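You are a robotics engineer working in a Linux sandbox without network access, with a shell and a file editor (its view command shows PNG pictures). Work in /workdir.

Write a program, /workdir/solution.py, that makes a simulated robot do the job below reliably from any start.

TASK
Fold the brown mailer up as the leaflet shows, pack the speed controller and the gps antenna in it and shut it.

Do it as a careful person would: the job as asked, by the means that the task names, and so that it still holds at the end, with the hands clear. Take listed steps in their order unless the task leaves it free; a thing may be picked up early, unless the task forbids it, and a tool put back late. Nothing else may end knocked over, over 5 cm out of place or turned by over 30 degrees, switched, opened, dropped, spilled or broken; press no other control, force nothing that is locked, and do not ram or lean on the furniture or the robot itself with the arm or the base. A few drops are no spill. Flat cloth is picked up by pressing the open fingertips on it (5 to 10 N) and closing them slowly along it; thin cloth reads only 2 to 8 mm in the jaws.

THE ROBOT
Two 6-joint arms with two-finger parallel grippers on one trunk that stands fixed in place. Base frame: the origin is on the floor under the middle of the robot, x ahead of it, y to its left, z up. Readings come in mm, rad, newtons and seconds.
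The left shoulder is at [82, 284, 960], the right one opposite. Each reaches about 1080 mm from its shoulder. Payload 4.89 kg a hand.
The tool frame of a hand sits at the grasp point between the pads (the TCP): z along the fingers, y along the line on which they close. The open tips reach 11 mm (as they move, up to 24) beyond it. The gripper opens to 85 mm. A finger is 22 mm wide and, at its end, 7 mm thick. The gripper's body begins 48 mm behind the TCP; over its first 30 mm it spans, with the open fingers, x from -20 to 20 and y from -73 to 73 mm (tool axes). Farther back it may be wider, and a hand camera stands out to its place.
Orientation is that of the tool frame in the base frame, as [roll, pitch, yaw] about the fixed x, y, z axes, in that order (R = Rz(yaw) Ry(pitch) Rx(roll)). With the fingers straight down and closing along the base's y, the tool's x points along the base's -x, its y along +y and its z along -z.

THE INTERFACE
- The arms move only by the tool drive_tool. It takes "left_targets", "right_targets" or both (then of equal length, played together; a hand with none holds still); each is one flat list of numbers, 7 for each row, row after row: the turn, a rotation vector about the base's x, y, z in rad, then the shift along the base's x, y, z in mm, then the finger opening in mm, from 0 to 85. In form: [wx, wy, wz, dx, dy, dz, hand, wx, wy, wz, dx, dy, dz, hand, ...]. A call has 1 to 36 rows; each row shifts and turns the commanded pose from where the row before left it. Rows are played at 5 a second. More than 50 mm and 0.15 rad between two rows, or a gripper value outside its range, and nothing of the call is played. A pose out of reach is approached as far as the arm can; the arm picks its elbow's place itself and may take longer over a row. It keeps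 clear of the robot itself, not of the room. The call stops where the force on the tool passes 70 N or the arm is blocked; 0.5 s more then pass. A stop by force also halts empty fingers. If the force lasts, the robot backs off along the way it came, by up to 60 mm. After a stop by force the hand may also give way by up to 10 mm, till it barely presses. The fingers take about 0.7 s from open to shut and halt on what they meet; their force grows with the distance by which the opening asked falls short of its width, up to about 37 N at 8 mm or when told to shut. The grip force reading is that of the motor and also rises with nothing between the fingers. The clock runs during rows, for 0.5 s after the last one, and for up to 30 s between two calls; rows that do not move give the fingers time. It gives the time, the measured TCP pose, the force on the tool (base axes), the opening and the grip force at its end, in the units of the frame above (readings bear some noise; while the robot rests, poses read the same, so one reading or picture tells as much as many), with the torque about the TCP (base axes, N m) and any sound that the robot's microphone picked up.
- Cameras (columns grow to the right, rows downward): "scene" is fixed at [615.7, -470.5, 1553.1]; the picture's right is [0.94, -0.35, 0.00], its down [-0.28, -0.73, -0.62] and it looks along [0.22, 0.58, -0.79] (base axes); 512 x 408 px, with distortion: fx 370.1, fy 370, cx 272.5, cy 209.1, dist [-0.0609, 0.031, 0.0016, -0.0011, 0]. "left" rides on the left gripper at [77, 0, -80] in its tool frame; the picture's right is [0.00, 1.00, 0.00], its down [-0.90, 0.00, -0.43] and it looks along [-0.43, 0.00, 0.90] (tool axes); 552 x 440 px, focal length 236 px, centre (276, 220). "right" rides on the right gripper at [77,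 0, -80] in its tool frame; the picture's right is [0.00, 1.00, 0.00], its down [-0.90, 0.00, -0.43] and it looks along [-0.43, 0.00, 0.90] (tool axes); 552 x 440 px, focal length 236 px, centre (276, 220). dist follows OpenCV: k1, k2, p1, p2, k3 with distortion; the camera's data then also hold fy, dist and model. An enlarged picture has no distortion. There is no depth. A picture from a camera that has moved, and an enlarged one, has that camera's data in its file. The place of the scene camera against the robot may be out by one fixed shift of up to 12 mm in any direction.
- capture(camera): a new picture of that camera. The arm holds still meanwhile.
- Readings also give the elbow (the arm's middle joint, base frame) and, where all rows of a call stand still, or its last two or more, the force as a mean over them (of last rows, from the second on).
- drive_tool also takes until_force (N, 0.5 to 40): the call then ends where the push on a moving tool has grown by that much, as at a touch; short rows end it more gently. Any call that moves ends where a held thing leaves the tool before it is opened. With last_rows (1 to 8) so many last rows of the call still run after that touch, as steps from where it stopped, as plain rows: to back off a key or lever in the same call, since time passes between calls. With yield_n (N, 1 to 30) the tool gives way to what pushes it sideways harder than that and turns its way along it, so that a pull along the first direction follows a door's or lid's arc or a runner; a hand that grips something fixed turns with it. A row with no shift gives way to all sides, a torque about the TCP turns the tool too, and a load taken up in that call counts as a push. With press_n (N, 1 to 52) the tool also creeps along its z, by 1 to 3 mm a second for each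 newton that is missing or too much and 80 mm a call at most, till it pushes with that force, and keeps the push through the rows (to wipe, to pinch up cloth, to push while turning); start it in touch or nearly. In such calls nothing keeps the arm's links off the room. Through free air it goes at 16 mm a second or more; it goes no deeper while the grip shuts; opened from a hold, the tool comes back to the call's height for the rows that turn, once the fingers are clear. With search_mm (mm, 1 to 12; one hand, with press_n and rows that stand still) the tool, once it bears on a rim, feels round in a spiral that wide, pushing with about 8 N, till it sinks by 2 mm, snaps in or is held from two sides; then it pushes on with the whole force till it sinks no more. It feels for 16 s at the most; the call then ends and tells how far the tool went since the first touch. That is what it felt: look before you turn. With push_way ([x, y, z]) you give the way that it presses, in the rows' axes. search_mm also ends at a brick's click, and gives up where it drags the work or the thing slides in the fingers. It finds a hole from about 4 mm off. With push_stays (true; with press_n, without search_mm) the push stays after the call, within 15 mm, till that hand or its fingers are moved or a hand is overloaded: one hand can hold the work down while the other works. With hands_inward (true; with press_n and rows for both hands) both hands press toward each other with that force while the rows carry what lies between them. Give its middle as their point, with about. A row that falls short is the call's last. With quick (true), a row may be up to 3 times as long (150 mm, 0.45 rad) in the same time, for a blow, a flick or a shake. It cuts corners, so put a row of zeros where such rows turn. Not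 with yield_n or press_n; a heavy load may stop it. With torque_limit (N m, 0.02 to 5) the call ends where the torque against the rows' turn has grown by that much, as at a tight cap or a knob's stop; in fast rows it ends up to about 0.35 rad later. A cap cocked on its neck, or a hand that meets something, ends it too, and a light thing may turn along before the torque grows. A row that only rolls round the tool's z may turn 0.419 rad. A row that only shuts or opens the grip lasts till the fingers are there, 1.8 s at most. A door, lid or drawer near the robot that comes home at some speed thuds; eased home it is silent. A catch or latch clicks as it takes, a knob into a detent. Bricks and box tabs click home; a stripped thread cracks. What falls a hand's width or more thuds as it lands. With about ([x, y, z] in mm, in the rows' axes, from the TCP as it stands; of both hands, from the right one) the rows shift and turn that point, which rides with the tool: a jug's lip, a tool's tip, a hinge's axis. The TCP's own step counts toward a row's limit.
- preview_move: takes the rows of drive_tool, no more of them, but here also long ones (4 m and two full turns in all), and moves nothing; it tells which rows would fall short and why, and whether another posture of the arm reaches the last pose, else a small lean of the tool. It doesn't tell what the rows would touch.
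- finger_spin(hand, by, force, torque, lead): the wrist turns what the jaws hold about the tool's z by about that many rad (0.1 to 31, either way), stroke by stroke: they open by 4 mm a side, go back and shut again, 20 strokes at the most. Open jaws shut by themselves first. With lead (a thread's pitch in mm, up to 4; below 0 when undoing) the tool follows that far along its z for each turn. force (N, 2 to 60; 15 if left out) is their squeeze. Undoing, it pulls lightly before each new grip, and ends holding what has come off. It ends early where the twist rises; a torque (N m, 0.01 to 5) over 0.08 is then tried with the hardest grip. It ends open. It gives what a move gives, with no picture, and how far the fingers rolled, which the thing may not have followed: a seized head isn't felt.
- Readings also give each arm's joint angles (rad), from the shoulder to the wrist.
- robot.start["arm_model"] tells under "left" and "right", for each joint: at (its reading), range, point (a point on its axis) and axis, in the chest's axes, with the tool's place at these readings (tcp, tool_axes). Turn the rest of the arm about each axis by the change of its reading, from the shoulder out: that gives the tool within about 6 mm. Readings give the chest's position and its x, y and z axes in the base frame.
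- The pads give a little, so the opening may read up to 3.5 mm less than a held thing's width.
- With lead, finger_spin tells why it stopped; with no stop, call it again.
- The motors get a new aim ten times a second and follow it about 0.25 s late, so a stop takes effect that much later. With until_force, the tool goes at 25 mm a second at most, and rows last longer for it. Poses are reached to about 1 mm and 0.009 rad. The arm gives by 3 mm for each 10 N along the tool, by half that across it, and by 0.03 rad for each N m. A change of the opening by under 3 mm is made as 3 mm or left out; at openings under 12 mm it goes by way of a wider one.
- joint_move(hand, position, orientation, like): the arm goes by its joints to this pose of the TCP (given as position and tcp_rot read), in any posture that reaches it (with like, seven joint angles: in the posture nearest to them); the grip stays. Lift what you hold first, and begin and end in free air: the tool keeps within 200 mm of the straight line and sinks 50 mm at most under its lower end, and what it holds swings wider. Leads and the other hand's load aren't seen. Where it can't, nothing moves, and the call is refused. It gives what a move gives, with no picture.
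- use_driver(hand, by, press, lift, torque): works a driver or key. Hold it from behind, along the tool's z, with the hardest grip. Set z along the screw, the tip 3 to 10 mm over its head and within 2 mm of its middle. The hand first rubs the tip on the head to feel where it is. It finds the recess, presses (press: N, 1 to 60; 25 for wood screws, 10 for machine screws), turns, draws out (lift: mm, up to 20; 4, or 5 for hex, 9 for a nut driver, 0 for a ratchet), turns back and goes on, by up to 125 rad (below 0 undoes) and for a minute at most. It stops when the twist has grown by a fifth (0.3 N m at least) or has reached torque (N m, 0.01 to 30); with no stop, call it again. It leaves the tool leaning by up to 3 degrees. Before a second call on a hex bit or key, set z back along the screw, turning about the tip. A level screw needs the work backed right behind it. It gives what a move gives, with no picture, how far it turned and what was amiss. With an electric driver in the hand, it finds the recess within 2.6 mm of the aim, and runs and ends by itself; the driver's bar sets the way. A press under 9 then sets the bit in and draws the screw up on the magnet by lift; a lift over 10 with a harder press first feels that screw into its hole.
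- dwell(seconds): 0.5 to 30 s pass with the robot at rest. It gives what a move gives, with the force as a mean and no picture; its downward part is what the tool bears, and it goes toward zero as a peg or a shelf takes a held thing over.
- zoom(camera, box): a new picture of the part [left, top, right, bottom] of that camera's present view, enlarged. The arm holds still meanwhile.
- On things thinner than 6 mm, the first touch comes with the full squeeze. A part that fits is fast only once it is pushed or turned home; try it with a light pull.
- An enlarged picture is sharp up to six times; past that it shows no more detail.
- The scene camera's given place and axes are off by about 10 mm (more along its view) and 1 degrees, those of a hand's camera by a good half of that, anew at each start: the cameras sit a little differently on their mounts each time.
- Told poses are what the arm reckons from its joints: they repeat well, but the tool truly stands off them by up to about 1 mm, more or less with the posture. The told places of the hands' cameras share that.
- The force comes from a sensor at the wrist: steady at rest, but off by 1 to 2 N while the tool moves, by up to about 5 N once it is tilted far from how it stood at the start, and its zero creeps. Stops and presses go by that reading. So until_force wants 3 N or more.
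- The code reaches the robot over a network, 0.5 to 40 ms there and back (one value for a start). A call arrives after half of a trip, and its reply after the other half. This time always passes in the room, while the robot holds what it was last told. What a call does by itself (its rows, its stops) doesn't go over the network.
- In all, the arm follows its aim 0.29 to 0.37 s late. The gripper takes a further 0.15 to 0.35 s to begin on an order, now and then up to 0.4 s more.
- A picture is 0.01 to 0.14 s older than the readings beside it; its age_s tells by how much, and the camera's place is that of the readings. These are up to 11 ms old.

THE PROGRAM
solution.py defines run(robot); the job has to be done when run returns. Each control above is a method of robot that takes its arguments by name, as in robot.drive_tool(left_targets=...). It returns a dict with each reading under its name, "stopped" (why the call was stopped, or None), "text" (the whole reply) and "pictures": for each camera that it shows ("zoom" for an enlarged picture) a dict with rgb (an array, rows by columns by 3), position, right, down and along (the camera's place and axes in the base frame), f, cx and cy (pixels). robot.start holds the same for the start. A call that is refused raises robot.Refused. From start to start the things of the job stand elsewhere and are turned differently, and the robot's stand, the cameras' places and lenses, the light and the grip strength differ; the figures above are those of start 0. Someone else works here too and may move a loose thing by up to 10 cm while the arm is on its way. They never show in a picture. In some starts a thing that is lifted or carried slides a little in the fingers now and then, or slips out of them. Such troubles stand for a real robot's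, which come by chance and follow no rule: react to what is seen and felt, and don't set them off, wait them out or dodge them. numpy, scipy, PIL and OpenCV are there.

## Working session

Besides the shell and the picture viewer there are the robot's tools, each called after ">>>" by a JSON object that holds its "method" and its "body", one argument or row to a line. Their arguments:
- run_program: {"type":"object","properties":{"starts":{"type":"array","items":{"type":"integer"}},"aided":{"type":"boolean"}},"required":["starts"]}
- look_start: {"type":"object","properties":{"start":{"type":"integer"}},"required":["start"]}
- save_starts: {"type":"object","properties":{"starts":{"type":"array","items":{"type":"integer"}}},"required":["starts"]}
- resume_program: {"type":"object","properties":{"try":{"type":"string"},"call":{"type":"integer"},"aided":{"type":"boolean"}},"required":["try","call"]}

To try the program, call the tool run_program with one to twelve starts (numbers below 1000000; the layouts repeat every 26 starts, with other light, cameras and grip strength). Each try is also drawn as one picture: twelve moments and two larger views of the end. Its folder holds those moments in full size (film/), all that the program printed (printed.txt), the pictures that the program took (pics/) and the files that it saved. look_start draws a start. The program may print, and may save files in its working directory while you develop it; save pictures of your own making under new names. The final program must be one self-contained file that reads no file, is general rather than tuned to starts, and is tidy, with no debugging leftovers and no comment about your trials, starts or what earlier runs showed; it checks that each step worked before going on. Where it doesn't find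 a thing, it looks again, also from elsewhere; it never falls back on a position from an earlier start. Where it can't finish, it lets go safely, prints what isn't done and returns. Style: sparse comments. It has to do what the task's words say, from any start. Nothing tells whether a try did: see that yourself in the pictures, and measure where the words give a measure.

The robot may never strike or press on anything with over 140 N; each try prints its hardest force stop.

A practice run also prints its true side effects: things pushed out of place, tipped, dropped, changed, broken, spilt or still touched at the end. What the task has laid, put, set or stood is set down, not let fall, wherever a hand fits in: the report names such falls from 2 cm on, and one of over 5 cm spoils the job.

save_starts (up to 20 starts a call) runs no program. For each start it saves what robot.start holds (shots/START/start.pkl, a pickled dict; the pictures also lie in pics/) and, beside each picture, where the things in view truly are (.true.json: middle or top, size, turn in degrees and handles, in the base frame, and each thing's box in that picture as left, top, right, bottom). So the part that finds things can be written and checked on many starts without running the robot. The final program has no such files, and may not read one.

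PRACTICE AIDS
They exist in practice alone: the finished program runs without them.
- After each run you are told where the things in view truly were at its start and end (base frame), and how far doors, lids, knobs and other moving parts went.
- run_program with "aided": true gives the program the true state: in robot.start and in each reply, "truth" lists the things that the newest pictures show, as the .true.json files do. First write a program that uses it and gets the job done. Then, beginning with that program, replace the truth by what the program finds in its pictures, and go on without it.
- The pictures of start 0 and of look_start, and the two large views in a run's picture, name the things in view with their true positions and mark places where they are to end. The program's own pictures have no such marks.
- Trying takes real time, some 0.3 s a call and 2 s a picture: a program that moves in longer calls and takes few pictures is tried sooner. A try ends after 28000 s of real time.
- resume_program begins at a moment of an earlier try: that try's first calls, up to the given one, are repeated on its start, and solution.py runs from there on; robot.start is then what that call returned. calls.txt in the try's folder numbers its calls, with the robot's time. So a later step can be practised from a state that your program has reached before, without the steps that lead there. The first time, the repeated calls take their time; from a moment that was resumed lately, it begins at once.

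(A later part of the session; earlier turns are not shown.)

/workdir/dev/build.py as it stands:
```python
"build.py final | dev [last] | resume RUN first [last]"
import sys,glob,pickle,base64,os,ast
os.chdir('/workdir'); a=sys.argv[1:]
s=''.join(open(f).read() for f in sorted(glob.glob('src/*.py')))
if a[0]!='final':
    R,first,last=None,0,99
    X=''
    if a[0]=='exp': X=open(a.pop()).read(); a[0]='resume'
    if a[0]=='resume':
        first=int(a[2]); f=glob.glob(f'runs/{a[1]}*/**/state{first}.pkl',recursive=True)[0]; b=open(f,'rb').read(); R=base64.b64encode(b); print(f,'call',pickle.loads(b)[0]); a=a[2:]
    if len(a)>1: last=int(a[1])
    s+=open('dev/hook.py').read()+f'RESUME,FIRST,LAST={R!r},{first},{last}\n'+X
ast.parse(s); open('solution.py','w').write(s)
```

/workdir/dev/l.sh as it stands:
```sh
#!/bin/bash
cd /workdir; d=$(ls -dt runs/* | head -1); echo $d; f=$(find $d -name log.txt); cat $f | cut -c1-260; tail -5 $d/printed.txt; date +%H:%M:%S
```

>>> {"method": "resume_program", "body": {
  "try": "035_start21",
  "call": 92,
  "aided": true
}}

```text
start 21: the program ran to its end; ended at 422 s after 117 calls; force stops 0; side effects: none; picture: runs/037_start21/film.png
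truly, at the start (base frame, mm): brown mailer middle [763.0, -111.0, 741.0], turned -99.0 degrees; speed controller middle [878.0, 175.0, 748.0], turned -142.0 degrees; brown mailer inside top [767.0, -112.0, 743.0], turned -99.0 degrees; gps antenna middle [714.0, -391.0, 748.0], turned 34.0 degrees
truly, at the end (base frame, mm): brown mailer left wall top middle [713.0, -93.0, 801.0], turned to 81.0 degrees (shut 90.0, open 0.0); brown mailer right wall top middle [718.0, 68.0, 801.0], turned to 81.9 degrees (shut 90.0, open 0.0); brown mailer left lid wing middle [713.0, -85.0, 779.0], turned to 88.9 degrees (shut 90.0, open 0.0); brown mailer right lid wing middle [718.0, 55.0, 779.0], turned to 100.7 degrees (shut 90.0, open 0.0); brown mailer left outer wall middle [713.0, -96.0, 771.0], turned to 89.6 degrees (shut 90.0, open 0.0); brown mailer right outer wall middle [718.0, 71.0, 771.0], turned to 89.6 degrees (shut 90.0, open 0.0); brown mailer left inner wall middle [713.0, -89.0, 773.0], turned to 98.3 degrees (shut 90.0, open 0.0); brown mailer right inner wall middle [718.0, 64.0, 773.0], turned to 97.3 degrees (shut 90.0, open 0.0); brown mailer lid middle [715.0, -13.0, 801.0], turned to 88.8 degrees (shut 90.0, open 0.0); brown mailer back wall middle [665.0, -11.0, 771.0], turned to 91.2 degrees (shut 90.0, open 0.0); brown mailer front wall middle [768.0, -14.0, 771.0], turned to 89.1 degrees (shut 90.0, open 0.0)
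truly, parts that move: brown mailer right inner wall turns from 90 (shut) to 0 (open) degrees: -0 at the start, -0 to 109.5 on the way, 97.3 at the end; brown mailer right wall top turns from 90 (shut) to 0 (open) degrees: -0 at the start, -0.1 to 99 on the way, 81.9 at the end; brown mailer right outer wall turns from 90 (shut) to 0 (open) degrees: -0 at the start, -1.9 to 90.4 on the way, 89.6 at the end; brown mailer right back ear turns from 90 (shut) to 0 (open) degrees: 0 at the start, 0 to 90 on the way, 89.5 at the end; brown mailer right front ear turns from 90 (shut) to 0 (open) degrees: -0 at the start, -0 to 90 on the way, 89.4 at the end; brown mailer right lid wing turns from 90 (shut) to 0 (open) degrees: 0 at the start, 0 to 172 on the way, 100.7 at the end; brown mailer back wall turns from 90 (shut) to 0 (open) degrees: -0 at the start, -0.1 to 122 on the way, 91.2 at the end; brown mailer front wall turns from 90 (shut) to 0 (open) degrees: 0 at the start, 0 to 117.9 on the way, 89.1 at the end
The mailer is packed and shut.
```

```bash
cd /workdir && dev/l.sh | cut -c1-190
```

```text
runs/037_start21
== step 3 fold the first side after call 0 edge 630.8228106543534
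[1] 188s fold_ears:876<fold_left_side:906  lF=[ 0  1 -3] w=0.0 M(797 -19 741 y90 t0) FW=85 BW=52 spe[715, 340, 748] gps[717, -420, 748]
[2] 193s fold_ears:877<fold_left_side:906  lF=[ 0  2 -2] w=0.0 M(797 -20 741 y90 t0) rfe=85
[3] 194s fold_ears:876<fold_left_side:906  lF=[-1  2 -2] w=0.0 
[4] 198s fold_ears:877<fold_left_side:906  lF=[ 0  1 -3] w=0.0 M(797 -21 742 y90 t0) rbe=80 BW=48
[5] 201s rest:608<fold_left_side:907  lF=[0 0 0] w=85.3 M(797 -20 742 y90 t0)
[6] 206s bring:806<fold_left_side:908  rF=[-2  2  4] w=2.9 M(753 -20 793 y90 t84) FW=87 BW=84
[7] 206s bring:806<fold_left_side:909  rF=[ 0  4 10] w=3.1 
[8] 209s roll_side:884<fold_left_side:910  lF=[0 0 0] w=0.0 
[9] 214s roll_side:885<fold_left_side:910  lF=[0 3 0] w=0.0 M(753 -20 793 y90 t83) rfe=89 row=85 rwt=5 riw=4 rbe=88
[10] 215s bring:806<roll_side:887  rF=[0 3 7] w=3.1 M(750 -20 793 y90 t87) FW=91 BW=87
[11] 218s roll_side:889<fold_left_side:910  lF=[-1  3  2] w=56.7  row=90 rwt=99 riw=43
[12] 223s roll_side:890<fold_left_side:910  lF=[1 3 2] w=14.8 M(747 -19 793 y92 t86) rwt=70 riw=109
[13] 224s roll_side:893<fold_left_side:910  lF=[0 2 2] w=10.9 
[14] 226s roll_side:894<fold_left_side:910  lF=[-1  1  3] w=11.2 M(748 -19 793 y91 t86)
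[15] 227s roll_side:895<fold_left_side:910  lF=[0 3 3] w=9.9 M(747 -19 793 y91 t86)
[16] 229s roll_side:898<fold_left_side:910  lF=[0 3 2] w=17.9  rwt=76 riw=104
[17] 230s roll_side:899<fold_left_side:910  lF=[0 3 2] w=17.9 
[18] 231s roll_side:893<fold_left_side:910  lF=[1 3 2] w=10.4 M(747 -19 793 y92 t86) rwt=78 riw=102
[19] 233s roll_side:894<fold_left_side:910  lF=[-2  4  3] w=10.4 M(748 -19 793 y91 t87) rwt=82 riw=98 !! heard: click
[20] 234s roll_side:895<fold_left_side:910  lF=[-1  6  3] w=9.9 
== step 4 fold the second side after call 20 edge 630.8228106543534
[21] 236s change_hands:914<fold_right_side:922  lF=[0 3 2] w=9.9 
[22] 239s change_hands:917<fold_right_side:922  rF=[-1  4  0] w=16.1 M(748 -19 795 y91 t87)
[23] 240s change_hands:918<fold_right_side:922  rF=[-1  3  0] w=16.1 
[24] 243s rest:608<change_hands:919  rF=[ 0  0 -1] w=85.3 M(748 -19 796 y91 t87)
[25] 247s bring:806<fold_right_side:923  lF=[-1 -1  3] w=9.6 M(726 0 743 y92 t2)
[26] 250s fold_ears:876<fold_right_side:924  rF=[0 0 2] w=0.0 M(726 1 743 y92 t2)
[27] 254s fold_ears:877<fold_right_side:924  rF=[0 1 1] w=0.0 M(725 1 743 y92 t2) lfe=79
[28] 255s fold_ears:876<fold_right_side:924  rF=[1 1 1] w=0.0 M(726 1 743 y92 t2)
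[29] 259s fold_ears:877<fold_right_side:924  rF=[1 0 1] w=0.0 M(725 1 743 y92 t1) lbe=86
[30] 262s rest:608<fold_right_side:925  rF=[ 0  0 -1] w=85.3 M(726 1 743 y92 t1)
[31] 267s bring:806<fold_right_side:926  lF=[0 3 6] w=9.6 M(747 32 796 y91 t88) rw=2
[32] 269s roll_side:884<fold_right_side:927  rF=[ 0 -1  0] w=0.0 M(747 32 796 y91 t89) BW=89
[33] 273s roll_side:885<fold_right_side:927  rF=[0 1 0] w=0.0 M(746 31 796 y90 t89) FW=89 lfe=89 low=85 lwt=5 liw=5
[34] 276s roll_side:889<fold_right_side:927  rF=[-3  4 -1] w=56.7 M(749 32 796 y92 t89) low=90 lwt=99 liw=43 lbe=90
[35] 280s roll_side:890<fold_right_side:927  rF=[ 2  5 -1] w=14.8 M(743 30 796 y89 t89) lwt=72 liw=103
[36] 282s roll_side:893<fold_right_side:927  rF=[ 0  3 -1] w=11.2 M(743 29 795 y89 t89) lwt=74 liw=106 !! stopped in row 4 (right hand): the held thing left the tool; the commanded pose is n
[37] 283s roll_side:894<fold_right_side:927  rF=[-4  0 -2] w=11.2 M(747 31 796 y91 t89) lwt=80 liw=100 !! heard: click
[38] 284s roll_side:895<fold_right_side:927  rF=[-4  0 -1] w=10.9 
[39] 286s fold_right_side:928  rF=[-2  3 -1] w=23.7 M(745 30 796 y90 t89)
[40] 287s fold_right_side:929  rF=[-1  3 -1] w=23.7 
[41] 290s rest:608<fold_right_side:930  rF=[0 1 0] w=85.3 
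[42] 294s bring:806<fold_right_side:931  lF=[-1  0  1] w=9.1 M(714 -1 742 y92 t1)
[43] 296s fold_right_side:932  lF=[0 0 0] w=26.5 M(715 -1 741 y92 t0)
[44] 297s fold_right_side:933  lF=[ 0  0 -1] w=26.5 
== step 5 pack the items after call 44 edge 630.8228106543534
[45] 301s observe:656<pack:940  lF=[-1  1 -2] w=85.3 rF=[1 0 1] w=85.3 
   SEE[47] observe:659<pack:940 2 714.5 -0.8 y91.6  a=0.88 {'lid': -1} err [-0.5  0.2 -0.4] 
[48] 303s pack:941  lF=[-1  1  0] w=85.3 rF=[ 0  1 -1] w=85.3 
[49] 307s pick:689<pack:942  lF=[-1  1  0] w=79.3 
   ITEM[50] {'spe': array([0.2, 0.1])}
[51] 308s pick:696<pack:942  lF=[-1  1  0] w=79.3 
[52] 310s pick:697<pack:942  lF=[0 1 1] w=79.3 
[53] 311s pick:698<pack:942  lF=[0 1 1] w=38.0 
[54] 312s pack:946  lF=[-1  1 -1] w=38.0  spe[715, 340, 773]
[55] 319s pack:949  lF=[-1  0  0] w=38.0  spe[714, 33, 835]
[56] 320s set_down:709<pack:950  lF=[0 0 0] w=38.0  spe[714, 33, 768]
[57] 322s set_down:710<pack:950  lF=[0 0 1] w=38.0  spe[714, 33, 755] !! TOUCH
[58] 323s set_down:711<pack:950  lF=[0 0 1] w=45.2  spe[714, 33, 751]
[59] 325s set_down:712<pack:950  lF=[0 0 0] w=45.2 
[60] 327s pack:951  lF=[0 0 1] w=45.2 
[61] 331s observe:656<pack:940  lF=[-1  2 -2] w=84.8 rF=[0 0 1] w=85.3 
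   SEE[63] observe:659<pack:940 2 714.3 -1.6 y91.7  a=0.88 {'lid': -1} err [-0.7 -0.6 -0.3] 
[64] 334s pack:941  lF=[-1  1  0] w=84.8 rF=[0 1 0] w=85.3 
[65] 338s pick:689<pack:942  rF=[0 0 0] w=79.3 
   ITEM[66] {'gps': array([-0.2,  0.1])}
[67] 339s pick:696<pack:942  rF=[0 0 0] w=79.3 
[68] 341s pick:697<pack:942  rF=[0 0 0] w=79.3 
[69] 342s pick:698<pack:942  rF=[0 0 0] w=52.0 
[70] 343s pack:946  rF=[-1  1 -1] w=52.0  gps[717, -419, 773]
[71] 350s pack:949  rF=[ 0 -2 -2] w=52.0  gps[721, -35, 836]
[72] 351s set_down:709<pack:950  rF=[-1 -1  0] w=52.0  gps[720, -35, 769]
[73] 353s set_down:710<pack:950  rF=[ 0 -1 -1] w=52.0  gps[721, -35, 756] !! TOUCH
[74] 354s set_down:711<pack:950  rF=[ 0  0 -1] w=59.5  gps[721, -35, 751]
[75] 355s set_down:712<pack:950  rF=[ 0 -1 -2] w=59.5 
[76] 357s pack:951  rF=[ 0 -1 -2] w=59.5 
== step 6 fold the wings after call 76 edge 630.8228106543534
[77] 360s observe:656<fold_wings:956  lF=[ 0  1 -2] w=84.8 rF=[ 0 -1  1] w=85.3 
   SEE[79] observe:659<fold_wings:956 2 714.4 -1.3 y91.7  a=0.88 {'lid': -1} err [-0.6 -0.3 -0.3] 
[80] 363s fold_wings:959  lF=[0 0 0] w=44.7 rF=[1 1 1] w=0.0 
[81] 364s fold_wings:960  lF=[0 0 1] w=44.7 
[82] 366s fold_wings:961  lF=[0 0 0] w=2.9 
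[83] 371s fold_wings:963  rF=[ 0 -1  1] w=0.0 M(715 -1 742 y92 t0) lw=85
[84] 372s fold_wings:964  lF=[-1  0  0] w=40.0 M(715 -1 741 y92 t0)
[85] 374s fold_wings:965  lF=[0 0 0] w=46.0 
[86] 377s observe:656<fold_wings:956  lF=[ 0  1 -2] w=85.3 rF=[2 0 0] w=85.3 
   SEE[88] observe:659<fold_wings:956 2 714.4 -2.2 y91.4  a=0.92 {'lid': 0} err [-0.6 -1.2 -0.6] 
[89] 380s fold_wings:959  lF=[-1  2 -2] w=0.0 rF=[ 0  0 -2] w=44.7 
[90] 381s fold_wings:960  rF=[0 0 0] w=44.7 
[91] 382s fold_wings:961  rF=[ 0  0 -1] w=2.9 
[92] 388s fold_wings:963  lF=[-2  1 -4] w=0.0 M(714 -2 742 y92 t0) rw=84
[93] 389s fold_wings:964  rF=[ 0 -1 -1] w=40.0 M(714 -2 741 y92 t0)
[94] 390s fold_wings:965  rF=[ 1  0 -2] w=44.7 
== step 7 fold the tuck flap after call 94 edge 630.8228106543534
[95] 393s observe:656<fold_tuck:970  lF=[-1  1 -2] w=85.3 rF=[0 0 1] w=85.3 
   SEE[97] observe:659<fold_tuck:970 2 714.1 -2.5 y91.4  a=0.92 {'lid': 1, ('wing', 1): 79, ('wing', -1): 83} err [ 0.1 -0.5 -0.6] 
[98] 394s fold_tuck:976  lF=[-1  1 -3] w=45.2 
[99] 396s fold_tuck:977  lF=[-2  2 -2] w=6.0 M(713 -10 741 y90 t0) rw=172 spe[720, 25, 751] gps[724, -43, 751]
[100] 397s fold_tuck:978  lF=[-1  2 -2] w=6.0 
[101] 398s fold_tuck:979  rF=[ 0 -1  0] w=0.0 M(713 -10 741 y89 t0)
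[102] 401s fold_tuck:980  rF=[ 0 -1 -1] w=0.0 M(711 -11 742 y89 t0) TF=50 gps[722, -44, 751]
[103] 402s fold_tuck:981  lF=[-1  1 -3] w=44.7 M(716 -12 741 y88 t0) rw=101 spe[724, 23, 751] gps[727, -45, 751]
== step 8 shut the lid after call 103 edge 630.8228106543534
[104] 404s observe:656<shut:986  lF=[-1  1 -2] w=84.8 rF=[0 1 1] w=84.8 
   SEE[106] observe:659<shut:986 2 715.6 -12.5 y88.2  a=0.92 {'lid': 1, 'tuck': 51, ('wing', 1): 99, ('wing', -1): 84} err [-0.4 -0.5  0.2] 
[107] 406s shut:989  lF=[-2  1 -2] w=0.0 
[108] 408s shut:990  lF=[-1  0 -2] w=0.0 
[109] 410s shut:991  lF=[-1  2  5] w=0.0 
[110] 411s shut:992  rF=[ 0  0 -1] w=36.4 
[111] 412s shut:993  rF=[1 1 5] w=36.9  LID=6 TF=105
[112] 417s shut:994  rF=[0 0 2] w=36.4 M(716 -13 741 y88 t0) lw=89 LID=88 TF=92
[113] 418s shut:996  rF=[ 0  0 -1] w=36.4  BW=91
[114] 420s shut:997  lF=[-1  1 -2] w=0.0  liw=98
[115] 422s observe:656<shut:999  lF=[-1  0 -2] w=85.3 rF=[1 0 1] w=85.3 
   SEE[117] observe:659<shut:999 2 715.8 -12.4 y88.0  a=0.91 {'lid': 90} err [-0.2  0.6  0. ] 
END 117 422.3
The mailer is packed and shut.
17:21:01
```

View /workdir/runs/037_start21/film.png

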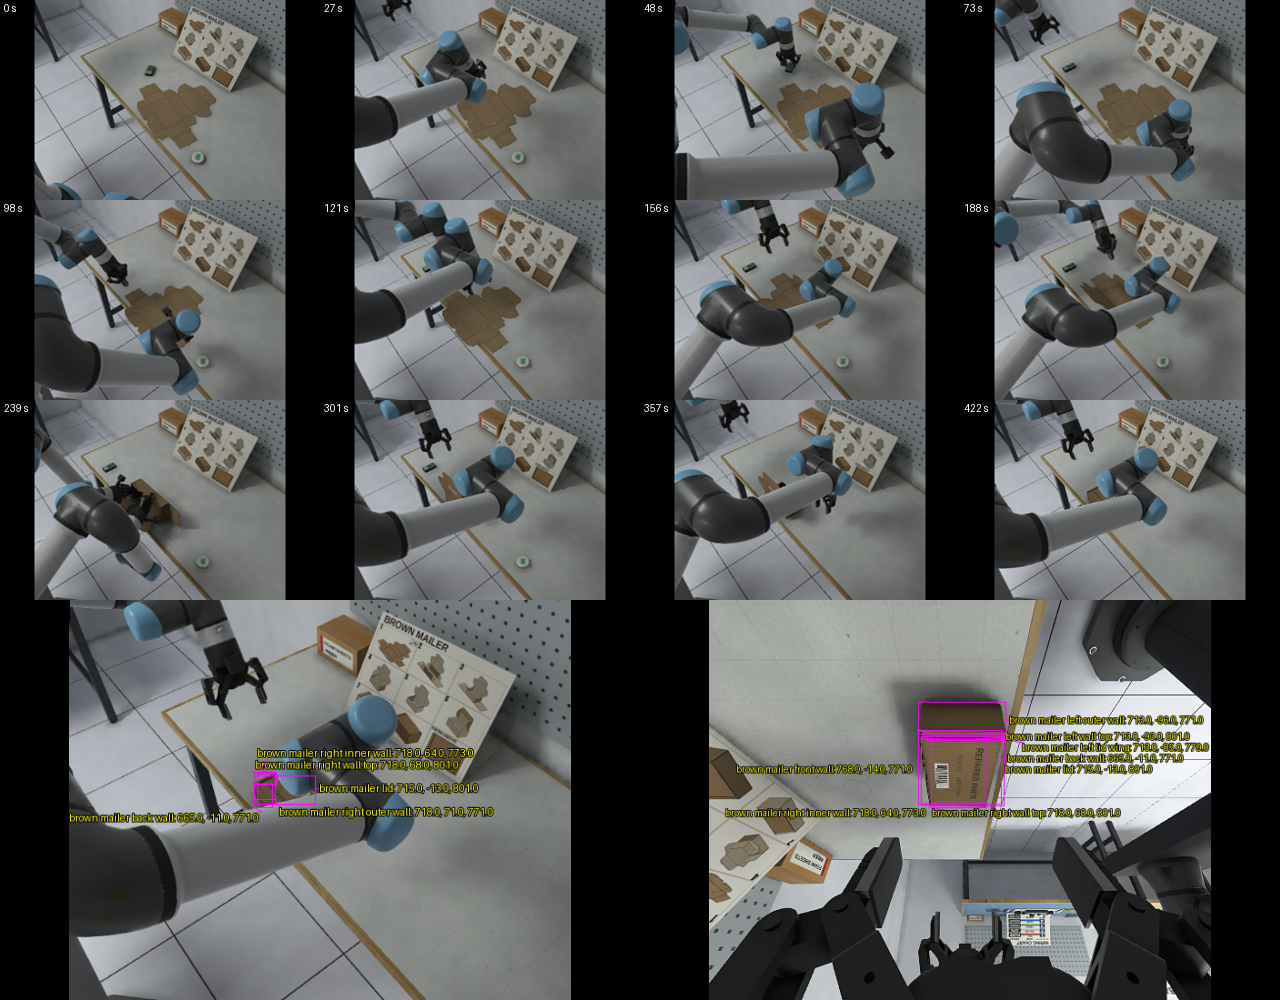

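```bash
cd /workdir && cp -r src src_v1 && python3 dev/build.py dev
```

```text
(no output)
```

```bash
cd /workdir && grep -v "^      " runs/030_start21/log.txt | cut -c1-150; grep "^      " runs/030_start21/log.txt | sed 's/.*LID/LID/' | uniq | tr '\n' '|'
```

```text
[2] 293s al 30 | r tip=[  0.1   0.6 124.6] e=[0.2 0.6 0.9] F=[-0.7 -0.6  5. ] w=37.7
[3] 294s al 48 | r tip=[ -0.4 -11.4 105.7] e=[-0.4 -0.1  1.7] F=[-1.1 -1.6  6.3] w=37.7
[4] 295s al 53 | r tip=[ -0.5 -14.1 100.8] e=[-0.6 -0.3  1.7] F=[-0.1 -3.   7.2] w=38.0
[5] 296s al 56 | r tip=[ -0.7 -16.   98. ] e=[-0.6 -0.6  1.8] F=[-1.2 -2.4  6.7] w=37.7
[7] 297s al 59 | r tip=[ -0.7 -17.4  95.4] e=[-0.7 -0.6  2.1] F=[ 0.4 -2.9  7.1] w=37.7
[8] 298s al 62 | r tip=[ -0.6 -19.   93.2] e=[-0.6 -0.8  2.8] F=[-0.1 -3.   7. ] w=37.7
[10] 299s al 65 | r tip=[ -0.7 -20.   89.7] e=[-0.6 -0.5  2.2] F=[-1.4 -3.7  7.1] w=37.7
[11] 299s al 68 | r tip=[ -0.7 -22.   86.5] e=[-0.6 -0.9  1.6] F=[-1.7 -3.8  7. ] w=38.0
[13] 300s al 72 | r tip=[ -0.7 -24.1  82.7] e=[-0.7  0.6  1.2] F=[-1.6 -1.   5.4] w=38.5
[14] 301s al 78 | r tip=[ -0.8 -28.   76. ] e=[-0.7  1.4  0.2] F=[-2.4  1.1  4.2] w=38.5
[15] 302s al 85 | r tip=[ -0.3 -30.7  68.2] e=[-0.3  0.9  0.3] F=[-0.9  0.6  4.4] w=37.7
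  NOTE 16 stopped in row 2 (right hand): the held thing left the tool; the commanded pose is now the measured one
[16] 303s al 90 | r tip=[ -0.3 -31.   61.1] e=[0. 0. 0.] F=[-0.4  0.3  2.7] w=35.9
LID=8 rw=103 TF=100 ?|LID=25 rw=103 TF=110 ?|LID=42 rw=103 TF=114 ?|LID=48 rw=103 TF=114 ?|LID=51 rw=103 TF=114 ?|LID=54 rw=103 TF=113 ?|LID=57 rw=103 TF=112 ?|LID=61 rw=103 TF=111 ?|LID=65 rw=103 TF=109 ?|LID=68 rw=103 TF=106 ?|LID=74 rw=102 TF=102 ?|LID=82 rw=102 TF=97 ?|LID=89 rw=102 TF=90 ?|
```

```bash
cd /workdir && wc -l src/*.py dev/*.py && cat src/a_base.py
```

```text
   161 src/a_base.py
   196 src/b_see.py
   221 src/c_arms.py
   451 src/d_job.py
    13 dev/build.py
    20 dev/e1.py
    13 dev/e10.py
    17 dev/e11.py
    21 dev/e12.py
    20 dev/e13.py
    18 dev/e14.py
    10 dev/e15.py
    28 dev/e16.py
    13 dev/e17.py
    22 dev/e18.py
    11 dev/e19.py
    19 dev/e2.py
    23 dev/e20.py
    13 dev/e21.py
    14 dev/e22.py
     7 dev/e23.py
    23 dev/e24.py
    16 dev/e25.py
    20 dev/e3.py
    31 dev/e4.py
    14 dev/e5.py
    25 dev/e6.py
    27 dev/e7.py
    27 dev/e8.py
    20 dev/e9.py
   107 dev/geo.py
    70 dev/hook.py
   111 dev/lib.py
    62 dev/mo.py
    97 dev/mock.py
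    17 dev/vis.py
    11 dev/x1.py
  1989 total
"""Folds the mailer, packs the speed controller and the GPS antenna in it and shuts it.

Lengths are in mm, angles in degrees. A frame is (origin, axes), a pose is (TCP, tool axes, opening).
The mailer's frame lies under the middle of its bottom panel, with y toward the lid and z up.
"""
import re

import cv2
import numpy as np
from scipy.optimize import least_squares
from scipy.spatial.transform import Rotation

TABLE = 740.0
HANDS = {'left': 1, 'right': -1}
DOWN = np.diag([-1.0, 1.0, -1.0])
X, Y, Z = np.eye(3)
ORIGIN = (np.zeros(3), np.eye(3))


class Failed(Exception):
    pass


def vec(*v):
    return np.array(v, float)


def norm(v):
    return float(np.linalg.norm(v))


def sin(deg):
    return np.sin(np.radians(deg))


def cos(deg):
    return np.cos(np.radians(deg))


def wrap(deg):
    return (deg + 180) % 360 - 180


def rot(axis, deg):
    return cv2.Rodrigues(np.radians(deg) * np.asarray(axis, float))[0]


def heading(v):
    return np.degrees(np.arctan2(v[1], v[0]))


def flat(x, y, yaw):
    return vec(x, y, TABLE), rot(Z, yaw)


def carry(frame, points):
    return np.asarray(points, float) @ frame[1].T + frame[0]


def place(frame, pose):
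    return (carry(frame, pose[0]), frame[1] @ pose[1], *pose[2:])


def relative(frame, pose):
    return (frame[1].T @ (pose[0] - frame[0]), frame[1].T @ pose[1], *pose[2:])


def shifted(pose, by):
    return (pose[0] + np.asarray(by, float), *pose[1:])


def backed(pose, by):
    return shifted(pose, -by * pose[1][:, 2])


def opened(pose, width):
    return (*pose[:2], width)


def swung(pose, point, axis, deg):
    turn = rot(axis, deg)
    return (point + turn @ (pose[0] - point), turn @ pose[1], *pose[2:])


# ---------------------------------------------------------------- the mailer's shape

CARD = 3.0
FRONT = vec(0, -51.5, 1.5)
BACK = vec(0, 51.5, 1.5)
MIDDLE = vec(0, 51.5, 0)


def make_panels():
    """name: (parent, point on the crease, its axis, outline in the flat blank)"""
    def both(half):
        return half + [(-x, y) for x, y in half[::-1]]

    panels = {
        'bottom': (None, BACK, -X, both([(83.3, -51.5), (83.3, 51.5)])),
        'front': ('bottom', FRONT, -X, both([(80, -51.5), (80, -109.5)])),
        'back': ('bottom', BACK, X, both([(80, 51.5), (80, 110.4)])),
        'lid': ('back', vec(0, 110.4, 1.5), X, both([(72, 110.4), (72, 210.2)])),
        'tuck': ('lid', vec(0, 210.2, 1.5), X, both([(67, 210.2), (67, 244), (61.5, 254.5), (50, 260.7)]))}
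    ear = [(80, 54.5), (122, 54.5), (126, 58), (126, 92), (102, 106.3), (80, 107.4)]
    wing = [(72, 111), (80, 113), (97, 123), (110, 137), (121, 154), (121, 184.5), (72, 201.5)]
    for s in (1, -1):
        for name, parent, crease, outline in (
                ('front ear', 'front', 80, [(x, -y) for x, y in ear]),
                ('back ear', 'back', 80, ear),
                ('outer', 'bottom', 83.3, [(83.3, -52), (142.3, -52), (142.3, 52), (83.3, 52)]),
                ('top', ('outer', s), 142.3, [(142.3, -48), (149, -48), (149, 48), (142.3, 48)]),
                ('inner', ('top', s), 149, [(149, -48), (204.6, -45), (204.6, 45), (149, 48)]),
                ('wing', 'lid', 72, wing)):
            panels[name, s] = (parent, vec(s * crease, 0, 1.5), -s * Y, [(s * x, y) for x, y in outline])
    return panels


def along_rim(corners):
    points = []
    for face in np.split(corners, 2):
        for a, b in zip(face, np.roll(face, 1, 0)):
            n = max(1, round(norm(b - a) / 4))
            points.append(a + np.outer((np.arange(n) + 0.5) / n, b - a))
    return np.vstack(points)


PANELS = make_panels()
CORNERS = {name: np.array([(x, y, z) for z in (0, CARD) for x, y in p[3]]) for name, p in PANELS.items()}
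RIMS = {name: along_rim(corners) for name, corners in CORNERS.items()}


class Mailer:
    """A place on the table and the angle of each crease; 'bottom' is the tilt about the back crease."""

    def __init__(self, x, y, yaw, folds=()):
        self.x, self.y, self.yaw, self.folds = x, y, yaw, dict(folds)
        self.frame = flat(x, y, yaw)
        self.middle = carry(self.frame, MIDDLE)
        self.panel = {None: self.frame}
        for name, (parent, point, axis, _) in PANELS.items():
            self.panel[name] = self.panel[parent]
            if self.folds.get(name):
                self.panel[name] = place(self.panel[parent], swung(ORIGIN, point, axis, self.folds[name]))

    @staticmethod
    def around(middle, yaw, folds=()):
        return Mailer(*(middle[:2] - (rot(Z, yaw) @ MIDDLE)[:2]), yaw, folds)

    def moved(self, dx, dy, turn):
        return Mailer.around(self.middle + (dx, dy, 0), self.yaw + turn, self.folds)

    def folded(self, folds):
        return Mailer(self.x, self.y, self.yaw, {**self.folds, **folds})

    def slabs(self):
        return [carry(self.panel[name], corners) for name, corners in CORNERS.items()]

    def rim(self):
        return np.vstack([carry(self.panel[name], points) for name, points in RIMS.items()])
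```

```bash
cd /workdir && cat src/b_see.py
```

```text
# ---------------------------------------------------------------- seeing

ITEMS = {'speed controller': ('left', 38.0), 'gps antenna': ('right', 52.0)}
ITEM_HEIGHT = 16.0
EDGE_BAND = 12.0


def sample(image, uv):
    uv = np.asarray(uv, np.float32)
    grid = uv.reshape(len(uv), -1, 2)
    return cv2.remap(image, grid[..., 0], grid[..., 1], cv2.INTER_LINEAR).reshape(uv.shape[:-1] + image.shape[2:])


class View:
    """A hand camera's picture. card is +1 on card, -1 on anything else and 0 where it can't be told."""

    def __init__(self, picture, hand, mount):
        self.hand, self.mount = hand, mount
        self.origin = np.array(picture['position'], float)
        self.axes = np.column_stack([picture[k] for k in ('right', 'down', 'along')]).astype(float)
        self.focal, self.centre = picture['f'], vec(picture['cx'], picture['cy'])
        rgb = cv2.GaussianBlur(np.asarray(picture['rgb'], np.float32), (0, 0), 0.6) + 1
        light = rgb.mean(2)
        pale = rgb[light > np.percentile(light, 55)]
        for _ in range(3):
            white = np.median(pale, 0)
            tint = np.ptp(pale / white, axis=1)
            pale = pale[tint <= np.percentile(tint, 70)]
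        self.rgb = rgb / white
        r, g, b = np.moveaxis(self.rgb, 2, 0)
        self.light = (r + g + b) / 3
        self.warm = (r - b) / (r + b + 0.04)
        self.green = (g - np.maximum(r, b)) / (g + 0.1)
        dark = ((self.light < 0.3) & (cv2.blur(self.warm, (3, 3)) < 0.12)).astype(np.uint8)
        dark = cv2.dilate(cv2.morphologyEx(dark, cv2.MORPH_OPEN, np.ones((5, 5))), np.ones((7, 7)))
        self.card = (np.clip((self.warm - 0.14) / 0.12, -1, 1) * (1 - dark)).astype(np.float32)
        self.small = cv2.resize(self.card, None, fx=0.25, fy=0.25, interpolation=cv2.INTER_AREA)

    def pose(self, mount=None):
        mount = self.mount if mount is None else mount
        return self.origin + self.axes @ mount[:3], self.axes @ rot(mount[3:], 1)

    def project(self, points, mount=None):
        origin, axes = self.pose(mount)
        q = (points - origin) @ axes
        return self.centre + self.focal * q[..., :2] / np.maximum(q[..., 2:], 5)

    def ground(self, uv, z):
        origin, axes = self.pose()
        ray = axes @ np.append((uv - self.centre) / self.focal, 1)
        return origin + ray * (z - origin[2]) / ray[2]

    def from_above(self, image, xs, ys, z):
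        grid = np.stack([*np.meshgrid(xs, ys, indexing='ij'), np.full((len(xs), len(ys)), z)], -1)
        return sample(image, self.project(grid))

    def silhouette(self, mailer, scale):
        image = np.zeros([round(n * scale) for n in self.card.shape], np.uint8)
        slabs = mailer.slabs()
        uv = (self.project(np.vstack(slabs)) + 0.5) * scale - 0.5
        uv = np.clip(uv * 16, -2e5, 2e5).astype(np.int32)
        for corners in np.split(uv, np.cumsum([len(s) for s in slabs])[:-1]):
            cv2.fillConvexPoly(image, cv2.convexHull(corners), 1, shift=4)
        return image

    def overlap(self, mailer):
        return float((self.silhouette(mailer, 0.25) * self.small).sum())

    def outline(self, mailer, reach):
        """Rim points on the silhouette, their normals, where card really ends, and how many were looked for."""
        uv = self.project(mailer.rim())
        mask = self.silhouette(mailer, 3)
        depth = sample(cv2.distanceTransform(mask, cv2.DIST_L2, 3), uv * 3 + 1)
        soft = cv2.GaussianBlur(mask.astype(np.float32), (0, 0), 4)
        normal = np.column_stack([sample(soft, uv * 3 + 1 - d) - sample(soft, uv * 3 + 1 + d) for d in np.eye(2)])
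        steep = np.linalg.norm(normal, axis=1)
        inside = ((uv > 4) & (uv < vec(*self.card.shape[::-1]) - 5)).all(1)
        index = np.flatnonzero(inside & (depth < 2.2) & (steep > 0.16))
        uv, normal = uv[index], normal[index] / steep[index, None]
        if len(index) == 0:
            return index, normal, uv, 0
        steps = np.arange(-reach - 3, reach + 3.1, 0.5)
        across = uv[:, None] + steps[:, None] * normal[:, None]
        line = sample(self.card, across)
        windows = np.lib.stride_tricks.sliding_window_view(line, 13, axis=1)
        drop = np.minimum(windows[..., :3].mean(2), -windows[..., -3:].mean(2))
        rise = np.gradient(sample(self.rgb, across)[..., 2], axis=1).clip(1e-3)
        best = np.argmax(np.minimum(drop, 0.5) + 2 * rise[:, 6:-6] - 0.01 * np.abs(steps[6:-6]), axis=1)
        weight = rise ** 3 * (np.abs(steps - steps[6:-6][best, None]) < 1.6)
        offset = weight @ steps / weight.sum(1)
        found = drop[np.arange(len(uv)), best] > 0.4
        visible = found | (np.abs(line).min(1, where=np.abs(steps) > 1.6, initial=1) > 0.02)
        return index[found], normal[found], (uv + offset[:, None] * normal)[found], visible.sum()


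def cover(views, mailer):
    return sum(view.overlap(mailer) for view in views)


def climb(views, mailer, stride, loose=()):
    """Slides, turns and folds the model till its silhouette covers the most card."""
    best = cover(views, mailer)
    while stride > 1.5:
        tries = [mailer.moved(*(step * d)) for d in np.diag([1, 1, 0.5]) for step in (stride, -stride)]
        tries += [mailer.folded({name: mailer.folds.get(name, 0) + step})
                  for name in loose for step in (stride, -stride)]
        scores = [cover(views, m) for m in tries]
        if max(scores) > best + 1:
            best, mailer = max(scores), tries[int(np.argmax(scores))]
        else:
            stride /= 2
    return mailer


def refine(views, mailer, loose=(), mounts=()):
    """Fits the place, the loose creases (name: spread) and the given camera mounts to the card's edges.

    Returns the mailer and the share of its visible outline that agrees with the pictures."""
    loose, guess = dict(loose), mailer
    spread = np.array([50, 50, 50, *loose.values(), *[8, 8, 8, 1, 1, 1] * len(mounts)], float)
    p = np.concatenate([np.zeros(3 + len(loose)), *[mounts[hand] for hand in mounts]])

    def unpack(p):
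        folds = {name: guess.folds.get(name, 0) + change for name, change in zip(loose, p[3:])}
        return guess.folded(folds).moved(*p[:3]), dict(zip(mounts, p[3 + len(loose):].reshape(-1, 6)))

    def misfit(p):
        model, mount = unpack(p)
        rim = model.rim()
        return np.concatenate([((view.project(rim[index], mount.get(view.hand)) - uv) * normal).sum(1)
                               for view, (index, normal, uv, _) in zip(views, seen)] + [p / spread])

    for reach in (10, 6, 3, 2):
        seen = [view.outline(mailer, reach) for view in views]
        if sum(len(s[0]) for s in seen) < 25:
            return guess, 0.0
        fit = least_squares(misfit, p, loss='cauchy', f_scale=reach / 4, max_nfev=15)
        p = fit.x
        mailer, mount = unpack(p)
        for hand in mounts:
            mounts[hand][:] = mount[hand]
    return mailer, (np.abs(fit.fun[:-len(p)]) < 1.5).sum() / sum(s[3] for s in seen)


def search_blank(views):
    xs, ys = np.arange(450, 1020, 5), np.arange(-640, 640, 5)
    solid = cv2.blur(sum(v.from_above(v.card, xs, ys, TABLE + CARD) for v in views).clip(-1, 1), (33, 33))
    i, j = np.unravel_index(np.argmax(solid), solid.shape)
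    tries = [climb(views, Mailer.around(vec(xs[i], ys[j]), yaw), 24) for yaw in range(0, 360, 20)]
    return max(tries, key=lambda m: cover(views, m))


def find_edge(views):
    """x of the table's near edge, from the inner border of its tan edging."""
    xs, ys = np.arange(480, 800), np.arange(-500, 500, 4)
    score = np.zeros(len(xs))
    for view in views:
        card = view.from_above(view.card, xs, ys, TABLE)
        band, beyond = np.roll(card, 5, 0), np.maximum(np.roll(card, -5, 0), np.roll(card, -15, 0))
        blue = np.gradient(view.from_above(view.rgb[..., 2], xs, ys, TABLE), axis=0)
        score += (((band > 0.5) & (beyond < -0.3)) * blue.clip(0)).sum(1)
    score[:8] = score[-16:] = 0
    near = np.abs(xs - xs[np.argmax(score)]) <= 3
    return xs[near] @ score[near] / score[near].sum() - EDGE_BAND if score.max() > 1.5 else None


def find_items(view, level=TABLE):
    """name: frame under the item's middle. Both carry a green label; the controller's lies at its +x end."""
    top, span, found = level + ITEM_HEIGHT, np.arange(-60, 60.1, 0.5), {}
    blobs = cv2.morphologyEx((view.green > 0.1).astype(np.uint8), cv2.MORPH_CLOSE, np.ones((3, 3)))
    _, _, stats, centres = cv2.connectedComponentsWithStats(blobs)
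    for k in np.argsort(stats[1:, cv2.CC_STAT_AREA]) + 1:
        centre = view.ground(centres[k], top)
        if stats[k, cv2.CC_STAT_AREA] < 20 or norm(centre - view.origin) > 800:
            continue
        green, light = (view.from_above(image, centre[0] + span, centre[1] + span, top)
                        for image in (view.green, view.light))
        offsets = np.stack(np.meshgrid(span, span, indexing='ij'), -1)
        near = np.linalg.norm(offsets, axis=2) < 27
        label = near & (green > max(0.06, 0.5 * np.percentile(green[near], 95)))
        if label.sum() < 600 or light[near].min() <= 0:
            continue
        middle, size, angle = cv2.minAreaRect(offsets[label].astype(np.float32))
        centre, axes = vec(*(centre[:2] + middle), level), rot(Z, angle + 90 * (size[0] > size[1]))
        x, y = np.moveaxis((offsets - middle) @ axes[:2, :2], 2, 0)
        beside = np.maximum(np.abs(x) - min(size) / 2, np.abs(y) - max(size) / 2)
        pale = np.median(light[(beside > 1) & (beside < 3)]) > 1.15 * np.median(light[label])
        if pale and 17 < min(size) < 24.5 and 25 < max(size) < 33:
            found['gps antenna'] = (centre, np.eye(3))
        elif 24.5 < min(size) < 32 and 30 < max(size) < 40:
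            fins = [abs(np.median(light[(np.abs(x - at) < 13) & (np.abs(y) < 14)]) - 0.6) for at in (-37, 37)]
            axes = axes @ rot(Z, 180 * np.argmin(fins))
            found['speed controller'] = (centre - 25 * axes[:, 0], axes)
    return found
```

```bash
cd /workdir && cat src/c_arms.py
```

```text
# ---------------------------------------------------------------- moving

def tip_length(width):
    return np.sqrt(57.5 ** 2 - (width / 2 - 5.7) ** 2) - 33


def tips(point, spin=0, lean=0, toward=0, width=0, pad=0):
    """Fingertips (or the pad on one side) at point, closing along x turned by spin, the wrist leaning to a heading."""
    axes = rot((-sin(toward), cos(toward), 0), lean) @ rot(Z, spin + 90) @ DOWN
    return point - axes @ vec(0, pad * width / 2, tip_length(width)), axes, width


def lookout(target, distance, twist, pitch=0, lean=0):
    """The pose from which the hand's camera sees target clear of the fingers."""
    axes = rot(Y, -pitch) @ rot(X, -lean) @ rot(Z, twist) @ DOWN
    return target - axes @ (distance * vec(-sin(17), 0, cos(17)) + (77, 0, -80)), axes, 85


def from_shoulder(hand, point):
    return (point - (60, 420 * HANDS[hand], 0)) * (1, 1, 0)


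def in_reach(hand, pose):
    fingers = pose[1][:, 2]
    wrist = pose[0] - 242 * fingers
    out = from_shoulder(hand, wrist)
    pitch = np.degrees(np.arctan2(-fingers @ out / norm(out), -fingers[2]))
    return np.hypot(np.sqrt(out @ out - 134 ** 2) - 100 * cos(pitch), wrist[2] - 960 + 100 * sin(pitch)) < 800


def drawn_in(hand, pose):
    while not in_reach(hand, pose):
        pose = shifted(pose, -0.01 * from_shoulder(hand, pose[0]))
    return pose


def turn_between(a, b):
    return Rotation.from_matrix(b[1] @ a[1].T).as_rotvec()


def straight(a, b, step):
    turn = turn_between(a, b)
    n = int(np.ceil(max(norm(b[0] - a[0]) / step, norm(turn) / 0.14, 1)))
    return [(a[0] + t * (b[0] - a[0]), rot(turn, np.degrees(t)) @ a[1], a[2] + t * (b[2] - a[2]))
            for t in np.arange(1, n + 1) / n]


def swing_and_twist(pose, near):
    """The tool's tilt from the vertical as a rotation vector, and its twist about the vertical closest to near."""
    axis = np.cross(-Z, pose[1][:, 2])
    swing = axis / max(norm(axis), 1e-9) * np.degrees(np.arctan2(norm(axis), -pose[1][2, 2]))
    return np.append(swing, near + wrap(heading(rot(swing, -1) @ pose[1] @ -X) - near))


class Arms:
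    def __init__(self, robot):
        self.robot, self.reading, self.clicks = robot, robot.start, 0
        self.aim = {hand: opened(self.measured(hand), np.clip(self.width(hand), 0, 85)) for hand in HANDS}

    def measured(self, hand):
        axes = Rotation.from_euler('xyz', self.reading[hand + '_tcp_rot']).as_matrix()
        return vec(*self.reading[hand + '_position']), axes

    def width(self, hand):
        return self.reading[hand + '_width']

    def sync(self, hand):
        self.aim[hand] = opened(self.measured(hand), self.aim[hand][2])

    def play(self, rows, **options):
        self.reading = self.robot.drive_tool(**{hand + '_targets': [float(v) for row in r for v in row]
                                                for hand, r in rows.items()}, **options)
        self.clicks += 'click' in self.reading['text']
        return self.reading['stopped']

    def drive(self, ways, step=45, **options):
        """Leads each hand straight from pose to pose. Tells whether an until_force move ended at a touch."""
        fine = {hand: [pose for a, b in zip([self.aim[hand], *way], way) for pose in straight(a, b, step)]
                for hand, way in ways.items()}
        count = max(map(len, fine.values()))
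        fine = {hand: way + way[-1:] * (count - len(way)) for hand, way in fine.items()}
        for first in range(0, count, 36):
            rows = {}
            for hand, way in fine.items():
                part = [self.aim[hand], *way[first:first + 36]]
                rows[hand] = [(*turn_between(a, b), *(b[0] - a[0]), b[2]) for a, b in zip(part, part[1:])]
                self.aim[hand] = part[-1]
            stopped = self.play(rows, **options)
            if stopped:
                row = re.search(r'in row (\d+)', self.reading['text'])
                done = first + int(row.group(1)) if row else count
                for hand, way in fine.items():
                    self.aim[hand] = opened(self.measured(hand), way[min(done, count) - 1][2])
                if 'left the tool' in self.reading['text']:
                    return done < count and self.drive({h: way[done:] for h, way in fine.items()}, step, **options)
                if 'until_force' in options:
                    return True
                raise Failed(f'the arm was stopped ({stopped})')
        for hand in ways:
            if norm(self.measured(hand)[0] - self.aim[hand][0]) > 25 and 'press_n' not in options:
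                raise Failed(f'the {hand} hand fell short')
        return False

    def move(self, hand, poses, frame=ORIGIN, **options):
        return self.drive({hand: [place(frame, pose) for pose in poses]}, **options)

    def travel(self, ways):
        """Through free air, twisting the way round that the wrist can follow."""
        glides = {}
        for hand, way in ways.items():
            self.sync(hand)
            joints, a, glides[hand] = np.degrees(self.reading[hand + '_joint angles']), self.aim[hand], []
            begin = swing_and_twist(a, HANDS[hand] * (joints[6] - joints[0]))
            for b in way:
                end = swing_and_twist(b, -20 * HANDS[hand])
                n = int(np.ceil(max(norm(b[0] - a[0]) / 44, norm(end - begin) / 7.5, 1)))
                for t in np.arange(1, n + 1) / n:
                    *swing, twist = begin + t * (end - begin)
                    axes = rot(swing, 1) @ rot(Z, twist) @ DOWN
                    glides[hand].append((a[0] + t * (b[0] - a[0]), axes, a[2] + t * (b[2] - a[2])))
                a, begin = b, end
        self.drive(glides)

    def grip(self, hand, width):
        self.drive({hand: [opened(self.aim[hand], width)]})
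        return self.width(hand)

    def withdraw(self, hand, by):
        self.drive({hand: [backed(self.aim[hand], by)]})

    def press(self, hands, force, **options):
        if self.play({hand: [(0, 0, 0, 0, 0, 0, self.aim[hand][2])] * 7 for hand in hands},
                     press_n=force, push_way=[0, 0, -1], **options):
            raise Failed(f"the arm was stopped ({self.reading['stopped']})")
        for hand in hands:
            self.sync(hand)


# ---------------------------------------------------------------- finger paths in the mailer's frame

def front_pinch(width=0, radius=15):
    """The right hand on the front wall, in the coordinates of the flat blank."""
    return swung(tips(FRONT + (-42, 0, radius), -90, 25, 180, width), FRONT, X, 90)


def scoop_path():
    """One finger under the overhanging front wall, then up with it and in along it."""
    raised = swung(ORIGIN, FRONT, -X, 35)
    axes = place(raised, front_pinch())[1]
    lifting = [(vec(-42, y, z) - axes @ vec(0, -15, tip_length(30)), axes, 30) for y, z in (
        (-160, 70), (-150, 35), (-128, -13), (-99, -13), (-97, 0), (-92, 12), (-86, 22))]
    return lifting + [place(raised, pose) for pose in (
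        shifted(front_pinch(16, 32), (0, 0, 6.5)), shifted(front_pinch(8, 20), (0, 0, 2.5)), front_pinch(6))]


def ear_path(s, wall, lean):
    """Sweeps the ear on side s of the front (-1) or back (1) wall, which leans out by lean, well past square."""
    path = []
    for angle, radius, height, bearing in ((-40, 40, 20, -10), (0, 32, 20, -5), (30, 30, 20, 0), (60, 30, 20, 5),
                                           (90, 30, 20, 10), (115, 32, 19, 15), (135, 33, 17, 20), (156, 33, 14, 25)):
        inward = radius * sin(angle)
        y, z = 51.5 + height * sin(lean) - inward * cos(lean), 1.5 + height * cos(lean) + inward * sin(lean)
        point = vec(s * (80 + radius * cos(angle)), wall * y, max(z, 13) - 2.5)
        path.append(tips(point, s * 30, 45, 90 - s * (90 + wall * bearing)))
    clear = shifted(path[-1], (0, -8 * wall, 0))
    return [backed(path[0], 100), *path, clear, backed(clear, 110)]


def at_wall(s, x, z, width=0, y=5, lean=0, spin=2, tilt=22):
    """The inner pad's tip at x, z by side wall s, the hand tilted away from the back wall."""
    point = vec(s * x, y, z)
    return swung(tips(point, s * spin, lean, 90 - 90 * s, width, s), point, X, tilt)


def raise_path(s):
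    """Stands the side flap up from behind while the mailer lies on its back."""
    behind = at_wall(s, 180, -40, spin=30, tilt=90)
    return [shifted(behind, (0, -100, 0)), behind] + [
        at_wall(s, 83.3 + 100 * cos(a) + gap * sin(a), 1.5 + 100 * sin(a) - gap * cos(a), 0, 5, lean, spin, tilt)
        for a, gap, lean, spin, tilt in ((10, 20, 3, 28, 88), (25, 20, 8, 25, 82), (45, 18, 15, 22, 70),
                                         (60, 16, 20, 20, 60), (75, 13, 22, 17, 52), (90, 11, 20, 15, 45))]


def roll_paths(s):
    """Bends the flap over the ears and down, then swings it upright from low down while the jaws rise."""
    over = [at_wall(s, 75, 100, 10, 5, 15, 12, 38), at_wall(s, 58, 92, 35, 5, 8, 8, 30),
            at_wall(s, 47, 78, 60, 5, 0, 3, 25)]
    over += [at_wall(s, *p) for p in ((44, 64, 60), (44, 48, 60), (43, 32, 60), (44, 18, 56))]
    squeeze = [at_wall(s, *p) for p in ((50, 14, 46), (55, 14, 38), (59, 15, 32), (62, 17, 27), (65, 19, 23),
                                        (68, 22, 19), (71, 25, 14))]
    return over, [pose for pose in squeeze for _ in range(2)]


def wing_path(s):
    path = [tips(vec(s * (72 + radius * cos(angle)), 51.5 - radius * sin(angle), 112), s * 30, 45,
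                 90 - s * (90 + bearing))
            for angle, radius, bearing in ((-45, 42, -10), (0, 34, -5), (30, 32, 0), (60, 32, 5), (90, 32, 10),
                                           (115, 33, 15), (135, 34, 20), (158, 34, 25))]
    clear = shifted(path[-1], (0, -12, 0))
    return [backed(path[0], 100), *path, clear, backed(clear, 120)]


def tuck_path():
    sweep = [(51.5 - radius * sin(angle), 160.2 + radius * cos(angle))
             for angle, radius in ((-35, 42), (0, 33), (30, 33), (60, 33), (90, 33), (115, 33))]
    return [tips(vec(-10, y, z), -90) for y, z in [(80, 235), *sweep, (18, 235)]]


def astride(angle, width=36):
    """Open jaws over the tuck flap's crease with the lid at angle: one finger on the lid, one on the flap."""
    y, z = 51.5 - 99.8 * sin(angle), 60.4 + 99.8 * cos(angle)
    if angle >= 87:
        return tips(vec(0, y - 2 + width / 2, z + 1.5), -90, width=width)
    flap = max(0, 69 - angle)
    slope, slack = sin(angle) / cos(angle), np.interp(angle, (68, 78), (0, 1.5))
    depth = (width - 1.5 / cos(angle) - 1.5 / cos(flap) - slack) / (slope + sin(flap) / cos(flap))
    pull = np.interp(angle, (30, 50, 66, 80), (0, 3, 3, 0))
    y += depth * slope + 1.5 / cos(angle) - width / 2 + pull * sin(angle) + 1
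    return tips(vec(0, y, z - depth - pull * cos(angle)), -90, width=width)
```

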